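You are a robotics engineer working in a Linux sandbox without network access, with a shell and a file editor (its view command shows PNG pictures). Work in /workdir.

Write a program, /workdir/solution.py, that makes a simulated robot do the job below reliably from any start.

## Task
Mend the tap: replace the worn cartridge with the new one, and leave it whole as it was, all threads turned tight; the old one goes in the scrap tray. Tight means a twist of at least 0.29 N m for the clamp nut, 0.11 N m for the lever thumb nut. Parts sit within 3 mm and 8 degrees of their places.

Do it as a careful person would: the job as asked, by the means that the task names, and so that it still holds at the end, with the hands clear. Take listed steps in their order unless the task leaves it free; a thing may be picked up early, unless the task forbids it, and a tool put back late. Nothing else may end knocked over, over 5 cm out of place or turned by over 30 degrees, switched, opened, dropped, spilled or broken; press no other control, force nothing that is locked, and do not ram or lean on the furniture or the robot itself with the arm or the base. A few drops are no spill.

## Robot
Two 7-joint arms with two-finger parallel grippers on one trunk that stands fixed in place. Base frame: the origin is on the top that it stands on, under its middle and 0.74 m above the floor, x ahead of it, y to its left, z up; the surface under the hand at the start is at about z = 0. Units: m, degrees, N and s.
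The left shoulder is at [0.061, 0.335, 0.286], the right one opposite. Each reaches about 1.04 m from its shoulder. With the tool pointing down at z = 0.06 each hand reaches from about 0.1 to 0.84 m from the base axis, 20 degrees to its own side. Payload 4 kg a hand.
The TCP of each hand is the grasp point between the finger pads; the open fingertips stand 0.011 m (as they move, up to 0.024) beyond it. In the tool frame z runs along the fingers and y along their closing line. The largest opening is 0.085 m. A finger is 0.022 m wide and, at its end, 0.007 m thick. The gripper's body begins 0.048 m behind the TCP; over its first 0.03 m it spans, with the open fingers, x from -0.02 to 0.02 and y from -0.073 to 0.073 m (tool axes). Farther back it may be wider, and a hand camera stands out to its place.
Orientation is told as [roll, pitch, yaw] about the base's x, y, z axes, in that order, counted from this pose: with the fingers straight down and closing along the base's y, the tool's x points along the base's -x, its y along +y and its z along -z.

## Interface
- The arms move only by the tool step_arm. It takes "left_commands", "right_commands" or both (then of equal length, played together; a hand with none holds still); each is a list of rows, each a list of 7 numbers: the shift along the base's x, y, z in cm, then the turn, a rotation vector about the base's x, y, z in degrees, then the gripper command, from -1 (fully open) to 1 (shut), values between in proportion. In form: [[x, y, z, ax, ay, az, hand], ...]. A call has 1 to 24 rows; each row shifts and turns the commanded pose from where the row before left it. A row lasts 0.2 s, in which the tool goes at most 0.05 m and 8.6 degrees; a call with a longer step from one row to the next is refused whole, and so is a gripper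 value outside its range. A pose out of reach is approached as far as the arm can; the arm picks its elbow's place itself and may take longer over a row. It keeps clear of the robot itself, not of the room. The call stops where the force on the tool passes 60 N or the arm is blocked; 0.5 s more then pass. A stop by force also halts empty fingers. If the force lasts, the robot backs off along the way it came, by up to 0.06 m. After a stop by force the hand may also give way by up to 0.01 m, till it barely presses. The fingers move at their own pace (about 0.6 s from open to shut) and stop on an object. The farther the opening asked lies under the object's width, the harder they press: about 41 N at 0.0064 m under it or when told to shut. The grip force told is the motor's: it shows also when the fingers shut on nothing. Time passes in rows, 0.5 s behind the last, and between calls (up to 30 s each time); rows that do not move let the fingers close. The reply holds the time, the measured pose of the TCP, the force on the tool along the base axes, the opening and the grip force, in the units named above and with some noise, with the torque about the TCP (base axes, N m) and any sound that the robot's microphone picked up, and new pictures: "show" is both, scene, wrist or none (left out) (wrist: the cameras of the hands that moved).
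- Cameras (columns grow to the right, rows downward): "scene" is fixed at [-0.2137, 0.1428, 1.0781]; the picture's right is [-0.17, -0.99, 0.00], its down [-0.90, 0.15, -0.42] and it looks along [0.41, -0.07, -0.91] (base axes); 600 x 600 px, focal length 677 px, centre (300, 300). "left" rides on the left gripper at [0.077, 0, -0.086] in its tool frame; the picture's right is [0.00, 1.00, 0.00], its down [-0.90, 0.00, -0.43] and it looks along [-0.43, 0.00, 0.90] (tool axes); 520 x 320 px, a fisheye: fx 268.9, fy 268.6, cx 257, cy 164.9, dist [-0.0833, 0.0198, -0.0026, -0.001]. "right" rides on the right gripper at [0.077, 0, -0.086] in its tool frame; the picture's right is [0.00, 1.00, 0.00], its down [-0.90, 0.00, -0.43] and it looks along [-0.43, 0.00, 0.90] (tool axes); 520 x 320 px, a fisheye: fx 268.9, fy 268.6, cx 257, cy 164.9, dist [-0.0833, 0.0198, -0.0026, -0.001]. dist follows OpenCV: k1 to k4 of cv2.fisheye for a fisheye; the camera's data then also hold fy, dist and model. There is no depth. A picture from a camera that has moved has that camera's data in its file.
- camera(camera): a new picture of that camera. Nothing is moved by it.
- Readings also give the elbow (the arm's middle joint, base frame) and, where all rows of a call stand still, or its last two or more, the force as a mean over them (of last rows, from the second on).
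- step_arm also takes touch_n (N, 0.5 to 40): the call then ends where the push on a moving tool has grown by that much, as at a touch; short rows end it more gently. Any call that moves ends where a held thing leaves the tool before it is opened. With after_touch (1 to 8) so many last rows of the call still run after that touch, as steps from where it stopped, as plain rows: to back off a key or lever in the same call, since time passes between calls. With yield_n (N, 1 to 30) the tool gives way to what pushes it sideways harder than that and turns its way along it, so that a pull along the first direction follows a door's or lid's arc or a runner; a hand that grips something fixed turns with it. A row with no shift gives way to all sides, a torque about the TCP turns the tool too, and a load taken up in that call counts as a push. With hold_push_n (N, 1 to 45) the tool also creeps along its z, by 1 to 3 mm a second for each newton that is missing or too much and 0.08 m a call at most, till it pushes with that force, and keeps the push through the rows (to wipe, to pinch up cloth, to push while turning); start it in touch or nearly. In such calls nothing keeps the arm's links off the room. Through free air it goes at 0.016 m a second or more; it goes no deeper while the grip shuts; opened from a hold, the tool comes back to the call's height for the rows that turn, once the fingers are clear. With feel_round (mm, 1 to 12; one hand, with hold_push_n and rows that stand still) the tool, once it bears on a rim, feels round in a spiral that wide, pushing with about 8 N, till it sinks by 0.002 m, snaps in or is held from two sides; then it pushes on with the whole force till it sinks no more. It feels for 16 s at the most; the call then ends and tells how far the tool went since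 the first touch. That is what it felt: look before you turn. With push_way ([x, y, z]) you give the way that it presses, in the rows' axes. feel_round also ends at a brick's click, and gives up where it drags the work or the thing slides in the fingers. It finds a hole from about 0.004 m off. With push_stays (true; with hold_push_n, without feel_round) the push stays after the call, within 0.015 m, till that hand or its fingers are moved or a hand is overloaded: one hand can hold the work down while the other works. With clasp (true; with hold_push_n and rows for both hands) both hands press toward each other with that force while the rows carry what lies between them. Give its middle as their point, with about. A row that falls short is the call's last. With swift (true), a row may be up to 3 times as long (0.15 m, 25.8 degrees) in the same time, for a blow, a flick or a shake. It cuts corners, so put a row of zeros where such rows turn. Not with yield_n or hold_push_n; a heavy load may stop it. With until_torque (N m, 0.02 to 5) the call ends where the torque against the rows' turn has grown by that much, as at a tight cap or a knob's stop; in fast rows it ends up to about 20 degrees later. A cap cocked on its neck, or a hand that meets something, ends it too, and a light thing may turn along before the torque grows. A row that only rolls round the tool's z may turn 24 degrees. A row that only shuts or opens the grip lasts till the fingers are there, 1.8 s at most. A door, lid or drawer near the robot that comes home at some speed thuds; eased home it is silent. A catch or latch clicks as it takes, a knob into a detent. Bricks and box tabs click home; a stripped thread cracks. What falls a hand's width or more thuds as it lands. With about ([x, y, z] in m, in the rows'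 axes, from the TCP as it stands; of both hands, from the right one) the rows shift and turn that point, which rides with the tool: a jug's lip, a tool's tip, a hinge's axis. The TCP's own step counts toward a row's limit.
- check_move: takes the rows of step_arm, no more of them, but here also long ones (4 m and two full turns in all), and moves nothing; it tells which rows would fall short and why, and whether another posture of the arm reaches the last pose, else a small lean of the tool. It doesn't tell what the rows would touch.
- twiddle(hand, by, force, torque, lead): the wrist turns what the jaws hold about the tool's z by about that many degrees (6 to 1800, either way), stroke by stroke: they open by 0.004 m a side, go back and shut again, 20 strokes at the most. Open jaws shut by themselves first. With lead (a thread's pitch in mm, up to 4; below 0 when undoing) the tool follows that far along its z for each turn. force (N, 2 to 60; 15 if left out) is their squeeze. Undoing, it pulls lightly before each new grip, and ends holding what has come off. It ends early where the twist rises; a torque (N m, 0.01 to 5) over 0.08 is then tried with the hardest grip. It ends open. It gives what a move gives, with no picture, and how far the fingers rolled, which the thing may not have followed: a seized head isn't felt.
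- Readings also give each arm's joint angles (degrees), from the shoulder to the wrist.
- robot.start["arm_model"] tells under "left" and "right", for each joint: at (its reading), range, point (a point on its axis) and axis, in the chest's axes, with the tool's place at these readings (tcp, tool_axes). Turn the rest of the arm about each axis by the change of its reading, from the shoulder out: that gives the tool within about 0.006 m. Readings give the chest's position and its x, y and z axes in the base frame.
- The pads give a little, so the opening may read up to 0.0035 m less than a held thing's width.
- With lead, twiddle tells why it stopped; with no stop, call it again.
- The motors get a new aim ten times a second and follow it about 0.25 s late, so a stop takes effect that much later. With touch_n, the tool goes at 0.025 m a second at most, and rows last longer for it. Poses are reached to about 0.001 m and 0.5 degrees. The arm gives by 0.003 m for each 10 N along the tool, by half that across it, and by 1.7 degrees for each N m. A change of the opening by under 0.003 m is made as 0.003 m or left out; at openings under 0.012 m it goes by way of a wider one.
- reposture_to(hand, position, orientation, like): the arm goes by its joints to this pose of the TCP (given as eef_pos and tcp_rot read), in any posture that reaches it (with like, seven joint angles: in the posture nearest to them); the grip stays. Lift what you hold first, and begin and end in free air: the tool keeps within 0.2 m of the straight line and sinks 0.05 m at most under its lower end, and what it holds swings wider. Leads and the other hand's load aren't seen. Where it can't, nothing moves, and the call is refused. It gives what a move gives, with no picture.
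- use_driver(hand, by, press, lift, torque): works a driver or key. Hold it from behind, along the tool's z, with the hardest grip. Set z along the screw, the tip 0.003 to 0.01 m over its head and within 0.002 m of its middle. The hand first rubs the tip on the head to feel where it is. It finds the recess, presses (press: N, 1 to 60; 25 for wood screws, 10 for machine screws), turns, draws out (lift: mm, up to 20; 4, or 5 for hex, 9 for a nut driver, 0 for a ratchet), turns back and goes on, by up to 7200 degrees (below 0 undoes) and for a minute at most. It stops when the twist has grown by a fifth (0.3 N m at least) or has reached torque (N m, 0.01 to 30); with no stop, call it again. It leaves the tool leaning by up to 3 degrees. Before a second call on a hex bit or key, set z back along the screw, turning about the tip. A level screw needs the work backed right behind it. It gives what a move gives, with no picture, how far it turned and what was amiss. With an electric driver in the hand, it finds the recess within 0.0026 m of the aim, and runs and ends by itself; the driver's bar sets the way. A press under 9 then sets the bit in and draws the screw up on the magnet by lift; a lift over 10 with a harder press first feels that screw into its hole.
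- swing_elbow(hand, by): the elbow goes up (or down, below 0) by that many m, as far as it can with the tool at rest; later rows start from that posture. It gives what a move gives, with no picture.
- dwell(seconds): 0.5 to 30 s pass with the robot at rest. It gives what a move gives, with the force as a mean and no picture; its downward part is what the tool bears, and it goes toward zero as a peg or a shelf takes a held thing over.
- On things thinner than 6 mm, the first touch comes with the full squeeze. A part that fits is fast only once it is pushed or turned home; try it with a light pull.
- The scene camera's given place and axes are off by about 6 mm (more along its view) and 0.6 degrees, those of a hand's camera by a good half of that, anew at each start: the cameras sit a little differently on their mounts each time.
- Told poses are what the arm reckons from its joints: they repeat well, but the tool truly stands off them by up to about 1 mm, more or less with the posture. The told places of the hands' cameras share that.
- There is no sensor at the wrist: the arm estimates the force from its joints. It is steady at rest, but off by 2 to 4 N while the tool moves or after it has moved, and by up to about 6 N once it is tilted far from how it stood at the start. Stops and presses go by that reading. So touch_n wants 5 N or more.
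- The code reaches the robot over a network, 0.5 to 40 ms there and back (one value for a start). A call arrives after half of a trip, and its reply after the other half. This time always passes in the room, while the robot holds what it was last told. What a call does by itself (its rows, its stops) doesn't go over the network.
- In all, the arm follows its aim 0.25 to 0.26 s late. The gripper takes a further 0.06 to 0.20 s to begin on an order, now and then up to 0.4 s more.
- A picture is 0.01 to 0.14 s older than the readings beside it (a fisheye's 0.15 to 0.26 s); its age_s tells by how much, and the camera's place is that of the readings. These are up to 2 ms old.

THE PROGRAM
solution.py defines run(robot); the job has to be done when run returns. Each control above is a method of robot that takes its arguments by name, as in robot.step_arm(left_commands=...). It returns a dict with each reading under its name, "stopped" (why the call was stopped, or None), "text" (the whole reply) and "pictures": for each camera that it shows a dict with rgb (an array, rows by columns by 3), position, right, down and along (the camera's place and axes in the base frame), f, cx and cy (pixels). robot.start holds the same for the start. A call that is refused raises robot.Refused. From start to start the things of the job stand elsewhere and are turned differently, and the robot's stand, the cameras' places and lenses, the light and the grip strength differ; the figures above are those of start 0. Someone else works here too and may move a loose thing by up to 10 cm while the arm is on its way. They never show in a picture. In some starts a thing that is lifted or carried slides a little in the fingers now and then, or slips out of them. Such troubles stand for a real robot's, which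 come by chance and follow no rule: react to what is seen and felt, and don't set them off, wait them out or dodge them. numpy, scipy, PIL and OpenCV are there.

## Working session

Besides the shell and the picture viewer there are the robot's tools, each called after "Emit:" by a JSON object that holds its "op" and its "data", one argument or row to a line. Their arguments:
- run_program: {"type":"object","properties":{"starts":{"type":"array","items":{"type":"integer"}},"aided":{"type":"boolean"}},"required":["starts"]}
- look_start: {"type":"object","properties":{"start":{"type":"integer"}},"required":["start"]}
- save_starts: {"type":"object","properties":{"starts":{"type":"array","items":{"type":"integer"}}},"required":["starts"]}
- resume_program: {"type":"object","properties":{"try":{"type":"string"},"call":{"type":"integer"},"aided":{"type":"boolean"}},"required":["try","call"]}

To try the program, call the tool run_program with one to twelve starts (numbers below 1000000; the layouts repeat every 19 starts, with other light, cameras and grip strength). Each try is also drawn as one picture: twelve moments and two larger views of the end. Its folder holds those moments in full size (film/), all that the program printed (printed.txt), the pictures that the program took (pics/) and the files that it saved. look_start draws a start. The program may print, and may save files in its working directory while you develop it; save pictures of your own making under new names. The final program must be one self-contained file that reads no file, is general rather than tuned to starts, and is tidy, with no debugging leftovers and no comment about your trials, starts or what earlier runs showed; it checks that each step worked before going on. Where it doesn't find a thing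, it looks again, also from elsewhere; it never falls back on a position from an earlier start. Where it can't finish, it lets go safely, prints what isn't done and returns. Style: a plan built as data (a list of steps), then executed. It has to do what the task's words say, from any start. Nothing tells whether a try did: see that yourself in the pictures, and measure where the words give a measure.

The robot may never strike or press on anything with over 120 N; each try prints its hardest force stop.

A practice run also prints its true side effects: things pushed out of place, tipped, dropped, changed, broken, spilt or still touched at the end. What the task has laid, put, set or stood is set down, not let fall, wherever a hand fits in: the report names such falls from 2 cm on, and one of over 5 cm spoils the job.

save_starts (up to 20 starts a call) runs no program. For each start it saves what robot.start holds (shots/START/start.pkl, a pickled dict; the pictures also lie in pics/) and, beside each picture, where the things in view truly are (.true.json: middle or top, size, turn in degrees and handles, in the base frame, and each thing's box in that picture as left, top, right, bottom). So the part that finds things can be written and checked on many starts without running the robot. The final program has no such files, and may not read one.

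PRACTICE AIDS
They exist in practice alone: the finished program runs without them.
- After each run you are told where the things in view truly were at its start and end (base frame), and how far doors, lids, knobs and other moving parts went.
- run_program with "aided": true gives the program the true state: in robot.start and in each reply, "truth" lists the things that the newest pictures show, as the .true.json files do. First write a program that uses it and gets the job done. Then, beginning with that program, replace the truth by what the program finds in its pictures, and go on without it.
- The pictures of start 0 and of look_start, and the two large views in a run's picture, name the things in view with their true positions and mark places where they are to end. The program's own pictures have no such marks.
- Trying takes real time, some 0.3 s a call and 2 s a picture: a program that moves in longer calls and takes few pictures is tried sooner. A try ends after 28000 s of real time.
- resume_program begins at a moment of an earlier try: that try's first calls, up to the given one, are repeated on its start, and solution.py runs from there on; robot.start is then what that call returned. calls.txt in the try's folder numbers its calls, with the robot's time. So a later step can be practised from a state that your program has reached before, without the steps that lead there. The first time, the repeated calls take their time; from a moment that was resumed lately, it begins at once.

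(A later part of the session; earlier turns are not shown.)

```bash
cd /workdir && cat dev/main.py
```

```text
"""Mends a basin tap: strips it, scraps the worn cartridge, fits the new one and builds it up again.

The right hand does the work and finds everything with its own camera. The job is the list PLAN
at the end of this file. Lengths are in metres (shapes in millimetres) and angles in degrees.
"""
from collections import namedtuple
from dataclasses import dataclass

import cv2
import numpy as np
from scipy.optimize import minimize
from scipy.spatial.transform import Rotation


class Setback(Exception):
    """Something did not work out; the step may be tried again."""


# ---------------------------------------------------------------- the things of the job

Pose = namedtuple("Pose", "foot yaw score", defaults=(0.0, 1.0))
Thread = namedtuple("Thread", "pitch turns snug tight")


def turn(yaw):
    return Rotation.from_euler("z", yaw, degrees=True).as_matrix()


def nearest(angle, aim, period=360):
    """The angle, shifted by whole periods to lie nearest to the aim."""
    return aim + (angle - aim + period / 2) % period - period / 2


def cylinder(colour, width, low, high, top_width=None, at=(0, 0)):
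    angles = np.linspace(0, 2 * np.pi, 40, endpoint=False)
    circle = np.c_[np.cos(angles), np.sin(angles), 0 * angles] / 2
    rims = [circle * width + (*at, low), circle * (top_width or width) + (*at, high)]
    return colour, np.vstack(rims) / 1000


def box(colour, xs, ys, zs):
    return colour, np.array([(x, y, z) for x in xs for y in ys for z in zs]) / 1000


def corners(solid, pose):
    return solid[1] @ turn(pose.yaw).T + pose.foot


def radius(shape):
    return max(np.hypot(*points.T[:2]).max() for _, points in shape)


def cartridge(colour, neck):
    return [cylinder(colour, 35, 0, 33), box(colour, (-21, 21), (-2, 2), (26, 31)),
            cylinder(neck, 24, 33, 59), box("brass", (-4.5, 4.5), (-4.5, 4.5), (59, 77)),
            cylinder("brass", 6, 77, 89)]


@dataclass(eq=False)
class Thing:
    """A shape is a list of convex solids, drawn in order. The colour None stands for any."""
    name: str
    shape: list
    period: float = 0           # the turn after which it looks the same; 0 if it is round


@dataclass(eq=False)
class Part(Thing):
    width: float = 0            # between the pads
    height: float = 0
    tips: float = 0             # height of the fingertips above its foot when it is held
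    seat: float = 0             # height of its foot on the tap
    seat_yaw: float = 0         # its heading on the tap
    stand_off: float = 0        # how far above its seat it rests before it is fastened
    probe: float = None         # opening at which the fingertips land on its top
    thread: Thread = None
    snaps: bool = False


CAP = Part("cap", [cylinder(None, 37, 0, 14), cylinder("grey", 36, 14, 17, 33)],
           width=0.037, height=0.017, tips=0.002, seat=0.173, stand_off=0.001,
           probe=0.012, snaps=True)
THUMB_NUT = Part("thumb nut", [cylinder("brass", 19.5, 0, 11), cylinder(None, 5.5, 11, 11)],
                 width=0.020, height=0.011, tips=0.003, seat=0.172, stand_off=0.003,
                 probe=0.012, thread=Thread(pitch=0.0008, turns=4, snug=0.18, tight=0.17))
LEVER = Part("lever", [cylinder(None, 40, 0, 18), box(None, (-79, 0), (-10, 10), (10, 18)),
                       cylinder("grey", 39.5, 18, 18), box("grey", (-77, 0), (-9, 9), (18, 18)),
                       box(None, (-4.7, 4.7), (-4.7, 4.7), (18, 18))],
             period=360, width=0.040, height=0.018, tips=0.003, seat=0.154)
DOME = Part("dome", [cylinder(None, 55, 0, 30), cylinder("grey", 52.5, 32.5, 39, 34),
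                     cylinder(None, 25, 39, 39)],
            width=0.055, height=0.039, tips=0.012, seat=0.112, stand_off=0.002,
            probe=0.031, snaps=True)
RING = Part("stop ring", [cylinder("red", 33.5, 0, 10), cylinder(None, 26, 10, 10)],
            width=0.034, height=0.010, tips=0.0015, seat=0.135)
CLAMP_NUT = Part("clamp nut", [cylinder("brass", 49.5, 0, 16), cylinder(None, 26, 16, 16)],
                 width=0.050, height=0.016, tips=0.003, seat=0.119, stand_off=0.0045,
                 probe=0.036, thread=Thread(pitch=0.0015, turns=3, snug=0.3, tight=0.55))
WORN, NEW = (Part(name, shape, period=180, width=0.024, height=0.089, tips=0.042,
                  seat=0.095, seat_yaw=90, probe=0.0)
             for name, shape in (("worn cartridge", cartridge("brass", "brass")),
                                 ("new cartridge", cartridge("green", "grey"))))
STACK = [CLAMP_NUT, RING, DOME, LEVER, THUMB_NUT, CAP]      # from the cartridge upward

BODY = Thing("tap body", [box("grey", (-50, 50), (-80, 80), (0, 5)),
                          box(None, (45, 112), (-42, 42), (12, 25)),
                          box("grey", (-42, 42), (-48, 48), (5, 27)),
                          cylinder(None, 56, 27, 126), box(None, (-111, 0), (-15, 15), (65, 90))])
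TAP = Thing("tap", BODY.shape + [(None, points + (0, 0, part.seat))
                                 for part in STACK for _, points in part.shape], period=360)
TRAY = Thing("scrap tray", [box("red", (-69, 69), (-69, 69), (0, 4))]
             + [box("red", *sides, (0, 35)) for wall in ((-69, -63), (63, 69))
                for sides in ((wall, (-69, 69)), ((-69, 69), wall))], period=90)
TRAY_FLOOR = 0.004
TRAY_PLAY = 0.036               # how far from the tray's middle a cartridge may stand

# ---------------------------------------------------------------- the robot's build

SHOULDER = np.array([0.06, -0.33, 0.286])
WRIST_BEHIND = 0.3095
WRIST_RANGE = (0.243, 0.734)    # its distance from the shoulder
FULL_OPENING = 0.085
CAMERA_PLACE = np.array([0.077, 0, -0.0865])
CAMERA_AXES = np.array([[0, 1, 0], [-0.9028, 0, -0.4302], [-0.4302, 0, 0.9028]])
TRUNK = [cylinder(None, 110, 0, 500), cylinder(None, 110, 0, 500, at=(-80, 0)),
         cylinder(None, 120, 0, 500, at=(60, 330)), cylinder(None, 120, 0, 500, at=(60, -330))]


def tool_axes(yaw, lean=0, roll=0):
    """A positive lean tips the fingers toward the camera's side."""
    return Rotation.from_euler("xyz", [roll, lean, yaw], degrees=True).as_matrix() * (-1, 1, -1)


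def tip_length(opening):
    """How far the fingertips stand beyond the TCP."""
    return np.sqrt(0.0571 ** 2 - (opening / 2 - 0.0055) ** 2) - 0.0325


def hand_discs(opening):
    """The hand's underside as discs: x, y, z in the tool frame, and radius."""
    finger = [(0.006, opening / 2 + 0.0035, tip_length(opening), 0.006),
              (0.008, opening / 2 + 0.018, -0.012, 0.011),
              (0.006, 0.048 + 0.13 * opening, -0.03, 0.014)]
    body = [(0, 0, -0.075, 0.045), (0.082, 0, -0.075, 0.022), (0.055, 0, -0.09, 0.012),
            (0.055, 0.025, -0.135, 0.025), (0.055, -0.025, -0.135, 0.025), (0, 0, -0.2, 0.05)]
    return np.array(body + [(i * x, j * y, z, r) for x, y, z, r in finger
                            for i in (-1, 1) for j in (-1, 1)])


def easy_yaw(points):
    """The yaw at which the right wrist is not twisted."""
    away = np.asarray(points)[..., :2] - SHOULDER[:2]
    return np.degrees(np.arctan2(away[..., 1], away[..., 0])) - 180


def reach_margin(points, yaw, lean):
    """How far inside the right arm's reach these poses lie; a degree of twist counts as a mm."""
    span = np.linalg.norm(points - WRIST_BEHIND * tool_axes(yaw, lean)[:, 2] - SHOULDER, axis=-1)
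    twist = (150 - np.abs(yaw - easy_yaw(points))) / 1000
    return np.min([span - WRIST_RANGE[0], WRIST_RANGE[1] - span, twist], axis=0)


def grip_point(part, feet, yaw=0, lean=0):
    """Where the TCP is when it holds a part that stands with its foot there."""
    tips = feet + np.array([0, 0, part.tips + 0.011 * abs(np.sin(np.radians(lean)))])
    return tips - tip_length(part.width) * tool_axes(yaw, lean)[:, 2]


def at_height(points, height):
    return np.asarray(points)[..., :3] * (1, 1, 0) + (0, 0, height)


# ---------------------------------------------------------------- seeing

GOOD_MATCH = 0.45


def ramp(values, low, high):
    return np.clip((values - low) / (high - low), 0, 1)


def sample(image, pixels):
    return cv2.remap(image, pixels, None, cv2.INTER_LINEAR)


def fill(image, points, value):
    cv2.fillConvexPoly(image, cv2.convexHull(np.int32(np.round(points * 16))), value, shift=4)


def distance_to(mask):
    return cv2.distanceTransform(np.uint8(~mask), cv2.DIST_L2, 5)


def edge_field(image, blur):
    """Squared slopes at their doubled angle, so that the sign of an edge does not count."""
    image = cv2.GaussianBlur(np.float32(image), (0, 0), blur)
    gx, gy = (np.atleast_3d(cv2.Sobel(image, cv2.CV_32F, *way)) / 8 for way in ((1, 0), (0, 1)))
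    return np.dstack([(gx * gx - gy * gy).sum(2), (2 * gx * gy).sum(2)])


def fisheye(picture, points):
    """The pixels of points given in the camera's own frame."""
    x, y, z = np.moveaxis(points, -1, 0)
    off = np.hypot(x, y) + 1e-12
    angle = np.arctan2(off, z)
    scale = angle * np.polyval([*picture["dist"][::-1], 1], angle ** 2) / off
    return np.float32(np.stack([x * scale * picture["f"] + picture["cx"],
                                y * scale * picture["fy"] + picture["cy"]], -1))


def tool_pixels(picture, mount, points):
    return fisheye(picture, (points - mount[:3]) @ (turn(mount[3]) @ CAMERA_AXES).T)


def find_mount(pictures):
    """The camera's true place and roll on the hand, from the outline of the open fingertips."""
    image = np.float32(np.mean([picture["rgb"] for picture in pictures], axis=0))
    x, y, z = 0.0094, FULL_OPENING / 2 - 0.0006, tip_length(FULL_OPENING) - 0.0016
    outline = [(x, y + 0.006, z), (x, y, z), (-x, y, z), (-x, y, z - 0.034)]
    edges = np.array([np.linspace(a, b, 14)[2:-2] for a, b in zip(outline, outline[1:])])
    edges = np.vstack([edges, edges * (1, -1, 1)])

    def blandness(mount, gap):
        pixels = tool_pixels(pictures[0], mount, edges)
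        along = pixels[:, -1:] - pixels[:, :1]
        across = np.float32(gap * along[..., ::-1] * (1, -1)
                            / np.linalg.norm(along, axis=-1, keepdims=True))
        step = sample(image, pixels + across) - sample(image, pixels - across)
        return -np.linalg.norm(step, axis=-1).mean()

    shifts = np.arange(-6, 7) * 0.0015
    mount = min((np.r_[CAMERA_PLACE + (a, b, c), 0] for a in shifts for b in shifts for c in shifts),
                key=lambda guess: blandness(guess, 2.5))
    simplex = np.vstack([np.zeros(4), np.diag([0.001, 0.001, 0.001, 0.25])])
    for gap in (2, 1, 1):
        mount = minimize(blandness, mount, args=(gap,), method="Nelder-Mead",
                         options={"initial_simplex": mount + simplex}).x
    return mount


Shot = namedtuple("Shot", "picture point axes opening")


class View:
    """A picture of the hand's camera, as maps of the colours that stand out from the table's."""

    def __init__(self, shot, mount):
        self.picture = picture = shot.picture
        self.origin = shot.point + shot.axes @ mount[:3]
        self.axes = turn(mount[3]) @ [picture["right"], picture["down"], picture["along"]]
        self.clear = self.unhidden(mount, shot.opening)
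        rgb = np.float32(picture["rgb"])
        self.shades = np.log(rgb + 25)
        logs = np.log(cv2.GaussianBlur(rgb, (0, 0), 0.7) + 10)
        u, v = logs[..., 0] - logs[..., 1], logs[..., 2] - logs[..., 1]
        middle = np.s_[20:200, 60:-60]
        cold = (v - u)[middle]
        table = (cold >= np.median(cold)) & (np.abs(u + v)[middle] < 0.3)
        if table.any():
            u, v = u - np.median(u[middle][table]), v - np.median(v[middle][table])
        red, green = ramp(u + v, 0.25, 0.8), ramp(-u, 0.1, 0.4)
        brass = ramp(-v, 0.25, 0.55) * ramp(u, 0, 0.2) * (1 - red)
        plain = (1 - red) * (1 - brass) * (1 - green)
        grey = ramp(u - v, 0.08, 0.28) * plain
        self.colours = {"red": red, "green": green, "brass": brass, "grey": grey}
        self.bare = cv2.erode(cv2.medianBlur(plain - grey, 3) * self.clear, np.ones((5, 5)))

    def unhidden(self, mount, opening):
        """1 where the picture shows the room, 0 on the fingers and outside the lens's circle."""
        picture, gap, tip = self.picture, opening / 2, tip_length(opening)
        clear = np.zeros(picture["rgb"].shape[:2], np.float32)
        cv2.circle(clear, (round(picture["cx"]), round(picture["cy"])), 250, 1, -1)
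        pad = box(None, (-11, 11), (-1, 8), (-38, 0))[1] + (0, gap, tip)
        link = np.vstack([box(None, (-12, 12), (4, 20), (-36, -32))[1] + (0, gap, tip),
                          box(None, (-19, 19), (10, 72), (-62, -58))[1]])
        for solid in (pad, link):
            for side in (-1, 1):
                fill(clear, tool_pixels(picture, mount, solid * (1, side, 1)), 0)
        return clear

    def pixels(self, points):
        return fisheye(self.picture, (points - self.origin) @ self.axes.T)

    def shows(self, point):
        return sample(self.clear, self.pixels(np.reshape(point, (1, 1, 3))))[0, 0] > 0

    def grain(self, point):
        """The size of a pixel at that point."""
        return np.linalg.norm(point - self.origin) / self.picture["f"]

    def outlines(self, shape, pose, level):
        """The solids as the camera sees them against a level plane, counted from the foot."""
        rays = [corners(solid, pose) - self.origin for solid in shape]
        return [(self.origin + ray * (level - self.origin[2]) / ray[:, 2:] - pose.foot)[:, :2]
                for ray in rays]

    def match(self, shape, pose, turns, reach, step, allowed=None):
        """The pose nearby at which the shape's colours and edges agree best with the picture."""
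        names = [None] + sorted({colour for colour, _ in shape if colour})
        coloured = [solid for solid in shape if solid[0]]
        middle = pose.foot + (0, 0, np.vstack([points for _, points in coloured])[:, 2].mean())
        poses = [Pose(pose.foot, pose.yaw + angle) for angle in turns]
        halo = np.clip(radius(shape) / 15, 0.004, 0.01)
        extent = max(np.abs(np.vstack(self.outlines(coloured, p, middle[2]))).max() for p in poses)
        half, slack = int((extent + halo) / step) + 2, int(reach / step)
        ticks = np.arange(-half - slack, half + slack + 1) * step
        offsets = np.dstack(np.meshgrid(ticks, ticks, [0]))
        pixels = self.pixels(middle + offsets)
        clear = sample(self.clear, pixels)
        coarseness = self.grain(middle) / step
        edges = edge_field(sample(self.shades, pixels), coarseness / 2)
        steepness = np.sqrt(np.linalg.norm(edges, axis=2, keepdims=True)) + 1e-9
        seen = [sample(self.colours[name], pixels) for name in names[1:]]
        seen = np.dstack(seen + [edges / (steepness * (steepness + 0.04 / coarseness))])
        seen = np.float32(seen * clear[..., None])
        feet = pose.foot + offsets[half:-half, half:-half]
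        weight = allowed(feet) if allowed else 1
        best = pose._replace(score=0)
        for trial in poses:
            labels = np.zeros((2 * half + 1, 2 * half + 1), np.uint8)
< truncated lines 322-694 >
...EL)

    def travel(self, point, yaw, lean=0):
        """Goes up, and across to above a point."""
        self.rise()
        if point[1] < self.arm.point[1] - 0.1:
            self.arm.raise_elbow()
        self.arm.move(at_height(point, TRAVEL), yaw, lean)

    def go_to_lookout(self, point, yaw):
        self.rise()
        self.arm.opening = FULL_OPENING
        self.arm.raise_elbow()
        self.arm.move(point, yaw, 0)

    def seat_pose(self, part, above=0):
        body = self.poses[BODY]
        return Pose(at_height(body.foot, part.seat + above), body.yaw + part.seat_yaw)

    def put_on_tap(self, part):
        self.mounted.add(part)
        self.poses[part] = self.seat_pose(part)

    def take_hold(self, part):
        self.mounted.discard(part)
        self.held, self.held_yaw = part, self.arm.yaw - self.poses[part].yaw

    def release(self, pose):
        part, self.held = self.held, None
        self.poses[part] = pose
        self.arm.open(part.width + 0.015)

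    def pick(self, part):
        """Closes in on a loose part, watching it, and grips it. Tells whether it stayed put."""
        arm, hand = self.arm, self.choose_hand(part)
        if not hand:
            raise Setback(f"the {part.name} is out of reach")
        arm.opening = part.width + 0.02
        point = grip_point(part, self.poses[part].foot, *hand)
        self.travel(point, *hand)
        clear = part.height - part.tips + 0.006
        arm.move_to_height(point[2] + clear + 0.03)
        for above in np.linspace(clear, 0, int(clear / 0.03) + 2):
            arrived = arm.lower(point[2] + above, pace=0.004) < point[2] + above + SEATED
            pose = self.look().refine(part, self.poses[part])
            if not arrived or pose.score < GOOD_MATCH:
                return False
            self.note(part, pose)
            point = grip_point(part, pose.foot, *hand)
            arm.move(point + (0, 0, above), *hand)
        arm.grip(part.width)
        self.take_hold(part)
        return True

    def fetch(self, part):
        """Ends with the part in an upright hand and its heading known."""
        for _ in range(TRIES):
            self.arm.opening = part.width + 0.02
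            self.locate(part)
            heading_known = part is not NEW or self.read_lugs(part)
            if self.pick(part):
                if heading_known and abs(self.arm.lean) < 3:
                    return
                self.park()
        raise Setback(f"the {part.name} could not be picked up")

    def set_down(self, foot, yaw, lean):
        """Sets the held part down by feel, however it may have slid in the fingers."""
        point = grip_point(self.held, foot, yaw, lean)
        self.travel(point, yaw, lean)
        self.arm.move_to_height(point[2] + 0.04)
        self.arm.lower(point[2] - 0.008)
        self.release(Pose(foot, yaw - self.held_yaw))
        self.rise()

    def park(self):
        self.set_down(*self.choose_spot(self.held, PARKING_YAWS), self.arm.lean)

    def let_go(self):
        """Frees the hand and lifts it clear; a part that it holds is put down on the table."""
        if self.held and self.arm.holding:
            self.park()
        elif self.held:
            self.release(Pose(at_height(self.arm.point, 0), self.arm.yaw - self.held_yaw))
        elif self.arm.holding:
            self.arm.open(self.arm.read("opening") + 0.015)
        self.rise()

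    # Working on the tap

    def reach_for(self, part, yaw):
        """Brings the open fingers down around a part on the tap."""
        arm, point = self.arm, grip_point(part, self.seat_pose(part).foot)
        arm.opening = part.width + 0.02
        self.travel(point, yaw)
        arm.move_to_height(point[2] + part.height - part.tips + 0.01)
        if arm.lower(point[2], pace=0.004) > point[2] + 0.008:
            raise Setback(f"the fingers do not get around the {part.name}")

    def swing_back(self, part, yaw, above):
        """Takes a new grip on a nut that stands that far above its seat."""
        self.arm.open(part.width + 0.012)
        self.arm.move(yaw=yaw, lean=0, spin=20)
        self.arm.rest(1)
        self.arm.move(grip_point(part, self.seat_pose(part, above).foot), yaw, 0)

    def comes_along(self):
        """Tries the gripped nut with a light pull."""
        arm = self.arm
        start, before = arm.point, arm.height
        arm.move(start + (0, 0, 0.004))
        if arm.height - before > 0.0025:
            return True
        arm.move(start)
        return False

    def unscrew(self, part):
        arm, rise = self.arm, part.thread.pitch * np.ptp(STROKE) / 360
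        for stroke in range(2 * part.thread.turns + 6):
            self.swing_back(part, STROKE[0], min(stroke * rise, part.stand_off))
            arm.grip(part.width)
            arm.move(arm.point + (0, 0, rise), STROKE[1], spin=20)
            if self.comes_along():
                return
        raise Setback(f"the {part.name} does not come off its thread")

    def lift_off(self, part):
        arm = self.arm
        self.reach_for(part, nearest(self.poses[BODY].yaw, -180, 180) if part is LEVER else WORK_YAW)
        if part.thread:
            self.unscrew(part)
        else:
            arm.grip(part.width)
        self.take_hold(part)
        arm.move(arm.point + (0, 0, 0.02), pace=0.004)
        self.rise()

    def wiggle(self, part):
        """Turns a keyed part to and fro under a light push until it drops in."""
        arm = self.arm
        yaw, rests = arm.yaw, arm.height
        pushed = at_height(arm.point, rests - 0.005)
        for angle in (side * size for size in range(3, 25, 3) for side in (1, -1)):
            if not arm.move(pushed, yaw + angle, spin=1.5, until_torque=0.3):
                break
            if arm.height < rests - 0.0025:
                break
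        arm.move_to_height(arm.height + 0.001)

    def feel_round(self, part):
        self.arm.rest(3, hold_push_n=8, feel_round=4)

    def insert(self, part):
        """Lowers the held part onto the tap as far as it goes without being fastened."""
        arm, seat = self.arm, self.seat_pose(part, part.stand_off)
        point = grip_point(part, seat.foot)
        yaw = nearest(seat.yaw + self.held_yaw, easy_yaw(point), part.period or 360)
        yaw = yaw if part.period else STROKE[1] if part.thread else np.clip(yaw, *STROKE)
        self.travel(point, yaw)
        arm.rest(2)
        arm.move(at_height(point, TRAVEL), yaw, 0)
        remedies = [self.feel_round, self.wiggle] * 2 if part.period else [self.feel_round] * 2
        while arm.lower(point[2] - 0.005) > point[2] + SEATED:
            if not remedies:
                raise Setback(f"the {part.name} does not go down to its place")
            remedies.pop(0)(part)

    def screw_on(self, part):
        """Starts the held nut on its thread, runs it down and tightens it."""
        arm, thread = self.arm, part.thread
        arm.move(at_height(arm.point, arm.height - 0.0015), STROKE[0], spin=15)
        arm.move_to_height(arm.height)
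        if self.comes_along():
            raise Setback(f"the {part.name} has not caught its thread")
        self.release(self.seat_pose(part))
        self.mounted.add(part)
        to_go = thread.turns - np.ptp(STROKE) / 360
        for _ in range(4 * thread.turns):
            self.swing_back(part, STROKE[1], max(to_go, 0) * thread.pitch)
            arm.grip(part.width)
            sink = np.clip(to_go, 0, 0.5) * thread.pitch
            free = arm.move(arm.point - (0, 0, sink), STROKE[0], spin=15, until_torque=thread.snug)
            to_go -= (STROKE[1] - arm.yaw) / 360
            if to_go < (-0.5 if free else 0.25):
                break
        for _ in range(3):
            self.swing_back(part, -120, 0)
            stop = arm.call("twiddle", hand=arm.side, by=360, force=60, torque=thread.tight,
                            lead=1000 * thread.pitch)
            arm.resync()
            if "rose to the torque" in stop:
                return arm.open(part.width + 0.02)
        raise Setback(f"the {part.name} does not get tight")

    def touch_top(self, part, force=None):
        """Sets the fingertips on a part, presses it if asked to, and tells how high it stands."""
        arm = self.arm
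        top = self.seat_pose(part, part.height + tip_length(part.probe)).foot
        arm.move_to_height(top[2] + 0.015)
        arm.open(part.probe)
        arm.rest(1)
        arm.move(top + (0, 0, 0.012), lean=0)
        excess = arm.lower(top[2] - 0.006) - top[2]
        if force:
            arm.rest(8, hold_push_n=force)
            arm.move_to_height(top[2] + 0.03)
            arm.rest(1)
        return excess

    def snap_home(self, part):
        for force in (40, 45, 45):
            if not self.arm.snapped:
                self.touch_top(part, force)
        if not self.arm.snapped:
            raise Setback(f"the {part.name} does not snap home")

    # The steps of the plan

    def clear_left_arm(self):
        left = Arm(self.robot, "left")
        swing = np.angle(complex(*(np.array(LEFT_REST[:2]) - SHOULDER[:2] * (1, -1)))
                         / complex(*(left.point[:2] - SHOULDER[:2] * (1, -1))), deg=True)
        twist = left.read("joint angles")[6]
        left.move(LEFT_REST, left.yaw + swing + twist - np.clip(twist, -90, 90), 0)
        self.arm = Arm(self.robot, "right")

    def survey(self):
        """Finds the tap, the tray and the new cartridge, and maps the free table."""
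        self.poses, shots = {}, []
        for point, yaw in LOOKOUTS[:3]:
            self.go_to_lookout(point, yaw)
            shots.append(self.arm.shoot())
        self.mount = find_mount([shot.picture for shot in shots])
        views = [View(shot, self.mount) for shot in shots]
        self.search(TAP, views)
        tap = self.poses.pop(TAP)
        for yaw in (STROKE[0], STROKE[0] + 90, STROKE[0] + 180):
            self.arm.move(at_height(tap.foot, 0.27), yaw, 0)
            views.append(self.look())
        ways = [[view.refine(TAP, Pose(tap.foot, nearest(tap.yaw + half_turn, 0)), reach=0.012)
                 for view in views[-3:]] for half_turn in (0, 180)]
        fits = max(ways, key=lambda way: sum(fit.score for fit in way))
        if min(fits[0].score, fits[2].score) < GOOD_MATCH:
            raise Setback("the tap does not show clearly from above")
        self.poses[BODY] = Pose((fits[0].foot + fits[2].foot) / 2, np.median([f.yaw for f in fits]))
        for part in self.mounted:
            self.poses[part] = self.seat_pose(part)
        self.search(TRAY, views)
        self.search(NEW, views)
        self.ground = Relief.surveyed(views, self.poses)

    def centre_on_stem(self):
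        """Takes the tap's axis from the bared thumb nut, seen from two opposite sides."""
        seat, fits = self.seat_pose(THUMB_NUT), []
        self.arm.opening = 0.06
        for yaw in (STROKE[0] + 180, STROKE[0]):
            self.travel(seat.foot, yaw)
            self.arm.move(grip_point(THUMB_NUT, seat.foot) + (0, 0, 0.025))
            fits.append(self.look().refine(THUMB_NUT, seat, reach=0.005))
        if min(fit.score for fit in fits) < GOOD_MATCH:
            raise Setback("the thumb nut does not show on the tap")
        axis = at_height((fits[0].foot + fits[1].foot) / 2, 0)
        self.poses[BODY] = self.poses[BODY]._replace(foot=axis)

    def take_off(self, part):
        if part in self.mounted:
            self.lift_off(part)
            self.park()
        else:
            self.locate(part)

    def scrap(self, part):
        """Stands the worn cartridge in the tray and sees that it is there."""
        if part in self.mounted:
            self.lift_off(part)
        else:
            self.fetch(part)
        for _ in range(2):
            tray, relief = self.poses[TRAY], self.relief(without=part)
            feet = np.array([tray.foot + turn(tray.yaw) @ (x * TRAY_PLAY, y * TRAY_PLAY, TRAY_FLOOR)
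                             for x in (0, -0.5, 0.5, -1, 1) for y in (0, -0.5, 0.5, -1, 1)])
            yaw = easy_yaw(tray.foot) + 30
            ease = np.minimum(np.minimum(*self.margin(relief, part, feet, yaw, 0)), 0.02)
            foot = feet[ease.argmax()]
            self.travel(foot, yaw)
            seen = self.scan(self.look(), TRAY, tray.foot, 0.1)
            if seen.score > GOOD_MATCH:
                self.note(TRAY, seen)
                if np.linalg.norm(seen.foot - tray.foot) < 0.006:
                    break
        else:
            raise Setback("the tray is not where it was")
        self.set_down(foot, yaw, 0)
        if self.look().refine(part, self.poses[part], reach=0.02).score < GOOD_MATCH:
            raise Setback(f"the {part.name} does not stand in the tray")

    def fit(self, part):
        """Puts a part on the tap, fastens it and feels that it is home."""
        if part in self.mounted:
            self.take_off(part)
        self.fetch(part)
        self.arm.snapped = False
        self.insert(part)
        if part.thread:
            self.screw_on(part)
        else:
            self.release(self.seat_pose(part))
            self.mounted.add(part)
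        if part.snaps:
            self.snap_home(part)
        if part.probe is not None and abs(self.touch_top(part)) > SEATED:
            raise Setback(f"the {part.name} is not at its place")
        self.rise()

    def withdraw(self):
        self.arm.opening = FULL_OPENING
        self.arm.move_to_height(TRAVEL + 0.03)
        self.arm.move(*LOOKOUTS[0])

    def carry_out(self, step):
        for tries_left in reversed(range(TRIES)):
            try:
                return step.action(self, *step.parts)
            except Setback:
                if not tries_left:
                    raise
                self.let_go()


Step = namedtuple("Step", "title action parts", defaults=((),))

PLAN = [
    Step("move the left arm aside", Job.clear_left_arm),
    Step("find the tap, the tray and the new cartridge", Job.survey),
    Step("take off the cap", Job.take_off, (CAP,)),
    Step("centre on the stem", Job.centre_on_stem),
    *(Step(f"take off the {part.name}", Job.take_off, (part,)) for part in STACK[-2::-1]),
    Step("put the worn cartridge in the scrap tray", Job.scrap, (WORN,)),
    *(Step(f"fit the {part.name}", Job.fit, (part,)) for part in (NEW, *STACK)),
    Step("take the hand away", Job.withdraw),
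]


def run(robot):
    job = Job(robot)
    for index, step in enumerate(PLAN):
        try:
            job.carry_out(step)
        except (Setback, robot.Refused) as reason:
            print(f"Stopped: {reason}.")
            print("Not done: " + "; ".join(left.title for left in PLAN[index:]) + ".")
            try:
                job.let_go()
            except (Setback, robot.Refused) as hindrance:
                print(f"The hand could not be cleared: {hindrance}.")
            return
    print("The tap is mended and the worn cartridge is in the scrap tray.")
```

```bash
cd /workdir && cat dev/tail.py dev/build.sh dev/off.py dev/show.py; ls runs | tail; ls runs/028_start45 | head -50
```

```text
# ======== dev tail
import pickle, sys, traceback
_LOG=open('log.txt','w'); _T={}; _S=dict(n=0,miny=0,setbacks=[],t=0)
_FULL={CAP:'lever cap',THUMB_NUT:'lever thumb nut',LEVER:'tap lever',DOME:'tap dome',RING:'heat stop ring',CLAMP_NUT:'clamp nut',WORN:'worn cartridge',NEW:'new cartridge',TRAY:'scrap tray'}
def _L(*a): print(*a,file=_LOG,flush=True)
def _who():
    f=sys._getframe(2); out=[]
    while f:
        n=f.f_code.co_name
        if n in ('carry_out','run'): break
        if n not in('play','call','move','move_to_height','<lambda>') and not n.startswith('_'): out.append(n)
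        f=f.f_back
    return '<'.join(out[:3])
_call=Arm.call
def _c(s,control,**k):
    stop=_call(s,control,**k); r=s.reply; h=s.side; _S['n']+=1; _S['t']=r['t']
    f=lambda k,m=1,d=1:' '.join(f'{v*m:.{d}f}' for v in np.atleast_1d(r[h+'_'+k]))
    extra=[l[:150] for l in r['text'].split('\n') if not l.startswith(("left_","right_","t:","chest","left joints","right joints","stops so far","hardest"))]
    _L(f"{_S['n']} {_who()} t{r['t']:.0f} p {f('eef_pos',1000)} r {f('tcp_rot')} F {f('contact_force',1,0)} T {r[h+'_ft_torque'][2]:.2f} o {f('opening',1000)} g{f('grasp_force',1,0)} q7 {r[h+'_joint angles'][6]:.0f} ey {r[h+'_elbow'][1]:.2f}",extra or '')
    if h=='right': _S['miny']=min(_S['miny'],r['right_elbow'][1])
    if r.get('pictures'):
        for t in r.get('truth') or []:
            if 'centre' in t: _T[t['name']]=t
        for cam,P in r['pictures'].items():
            P=dict(P); P.update(tcp=np.array(r[h+'_eef_pos']),R=tool_axes(*r[h+'_tcp_rot'][::-1]),truth=r.get('truth'),opening=r[h+'_opening'])
            pickle.dump(P,open(f"{_S['n']:03d}_{_who().split('<')[-1]}.pkl",'wb'))
    return stop
Arm.call=_c
def _true(thing):
    t=_T.get(_FULL.get(thing))
    if not t: return None
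    c=np.array([*t['centre'][:2],t['foot_top_z'][0]]); y=t['yaw']
    if thing is LEVER: y+=90; c[:2]+=0.03*np.array([np.cos(np.radians(y)),np.sin(np.radians(y))])
    return c,y,t['tilt']
_note=Job.note
def _n(s,thing,pose):
    t=_true(thing); old=s.poses.get(thing)
    _L('   NOTE',thing.name,f'{pose.score:.2f}',np.round(pose.foot*1000,1),round(float(pose.yaw),1),*(['err',np.round((pose.foot-t[0])*1000,1),round(float(nearest(pose.yaw-t[1],0,thing.period or 1e-9)),1),'tilt',t[2]] if t else []),'MOVED' if old and np.linalg.norm(old.foot-pose.foot)>0.012 else '')
    _note(s,thing,pose)
Job.note=_n
_init=Setback.__init__
def _i(s,*a): _L('   SETBACK',*a); _S['setbacks'].append(f"{_S['n']}:{a[0][:60]}"); _init(s,*a)
Setback.__init__=_i
_co=Job.carry_out
def _o(s,step):
    _L('##',step.title); _co(s,step)
    if step.action in(Job.survey,Job.centre_on_stem):
        t=_T.get('tap dome'); _L('   AXIS',np.round(s.poses[BODY].foot*1000,1),s.poses[BODY].yaw,t and t['centre'],'mount',np.round(s.mount*[1000,1000,1000,1],1))
Job.carry_out=_o
_run=run
def run(robot):
    try: _run(robot)
    except Exception: print(traceback.format_exc()[-900:])
    print('t',round(_S['t']),'calls',_S['n'],'elbow',round(_S['miny'],2),_S['setbacks'][:8])
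cd /workdir; cat dev/main.py dev/tail.py $1 > solution.py; python -c "import ast;ast.parse(open('solution.py').read())"
import sys; sys.path.insert(0,'dev')
import numpy as np, cv2, glob, time, os
from vis import load, save
import main as M
from main import *
np.set_printoptions(precision=2,suppress=True,linewidth=200)
FULL={CAP:'lever cap',THUMB_NUT:'lever thumb nut',LEVER:'tap lever',DOME:'tap dome',RING:'heat stop ring',CLAMP_NUT:'clamp nut',WORN:'worn cartridge',NEW:'new cartridge',TRAY:'scrap tray'}
SHORT=dict(cap=CAP,thumb=THUMB_NUT,lever=LEVER,dome=DOME,ring=RING,clamp=CLAMP_NUT,worn=WORN,new=NEW)
def shot(P): return Shot(P,P['tcp'],P['R'],P['opening'])
def truth(P,part):
    t=[x for x in P['truth'] if x['name']==FULL[part] and 'centre' in x]
    if not t: return None
    t=t[0]; c=np.array([*t['centre'][:2],t['foot_top_z'][0]]); y=t['yaw']
    if part is LEVER: y+=90; c[:2]+=0.03*np.array([np.cos(np.radians(y)),np.sin(np.radians(y))])
    return Pose(c,y)
def mount(d,pat):
    f=d+'/mount.npy'
    if not os.path.exists(f): np.save(f,find_mount([load(f) for f in sorted(glob.glob(d+'/'+pat))[:3]]))
    return np.load(f)
def overlay(v,things=(),sc=1):
    im=cv2.resize(v.picture['rgb'],None,fx=sc,fy=sc,interpolation=cv2.INTER_CUBIC).copy()
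    for shape,pose in things:
        for s in shape:
            if s[0]: cv2.polylines(im,[cv2.convexHull(np.int32(((v.pixels(corners(s,pose))+0.5)*sc-0.5)*16))],True,(255,255,0),1,shift=4)
    return im
import sys; sys.path.insert(0,'dev')
from vis import *
import os
cols,sc=int(sys.argv[1]),float(sys.argv[2]); ims=[]
for f in sys.argv[3:]:
    P=load(f); im=cv2.resize(P['rgb'],None,fx=sc,fy=sc,interpolation=cv2.INTER_CUBIC).copy()
    cv2.putText(im,f.split('/')[1][9:]+':'+os.path.basename(f)[:-4],(3,14),0,0.5,(255,255,0),1); ims.append(im)
save('dev/a.png',ims,cols)
027_start17
027_start18
027_start2
027_start24
027_start33
027_start4
027_start7
027_start9
028_start41
028_start45
003_survey.pkl
005_survey.pkl
007_survey.pkl
009_look.pkl
011_look.pkl
013_look.pkl
028_look.pkl
032_look.pkl
211_look.pkl
218_look.pkl
220_look.pkl
223_look.pkl
228_look.pkl
231_look.pkl
234_look.pkl
245_look.pkl
248_look.pkl
253_look.pkl
256_look.pkl
259_look.pkl
278_look.pkl
282_look.pkl
285_look.pkl
345_look.pkl
349_look.pkl
352_look.pkl
356_look.pkl
359_look.pkl
363_look.pkl
366_look.pkl
370_look.pkl
373_look.pkl
377_look.pkl
380_look.pkl
384_look.pkl
387_look.pkl
391_look.pkl
394_look.pkl
398_look.pkl
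401_look.pkl
405_look.pkl
408_look.pkl
412_look.pkl
415_look.pkl
419_look.pkl
422_look.pkl
426_look.pkl
429_look.pkl
433_look.pkl
436_look.pkl
```

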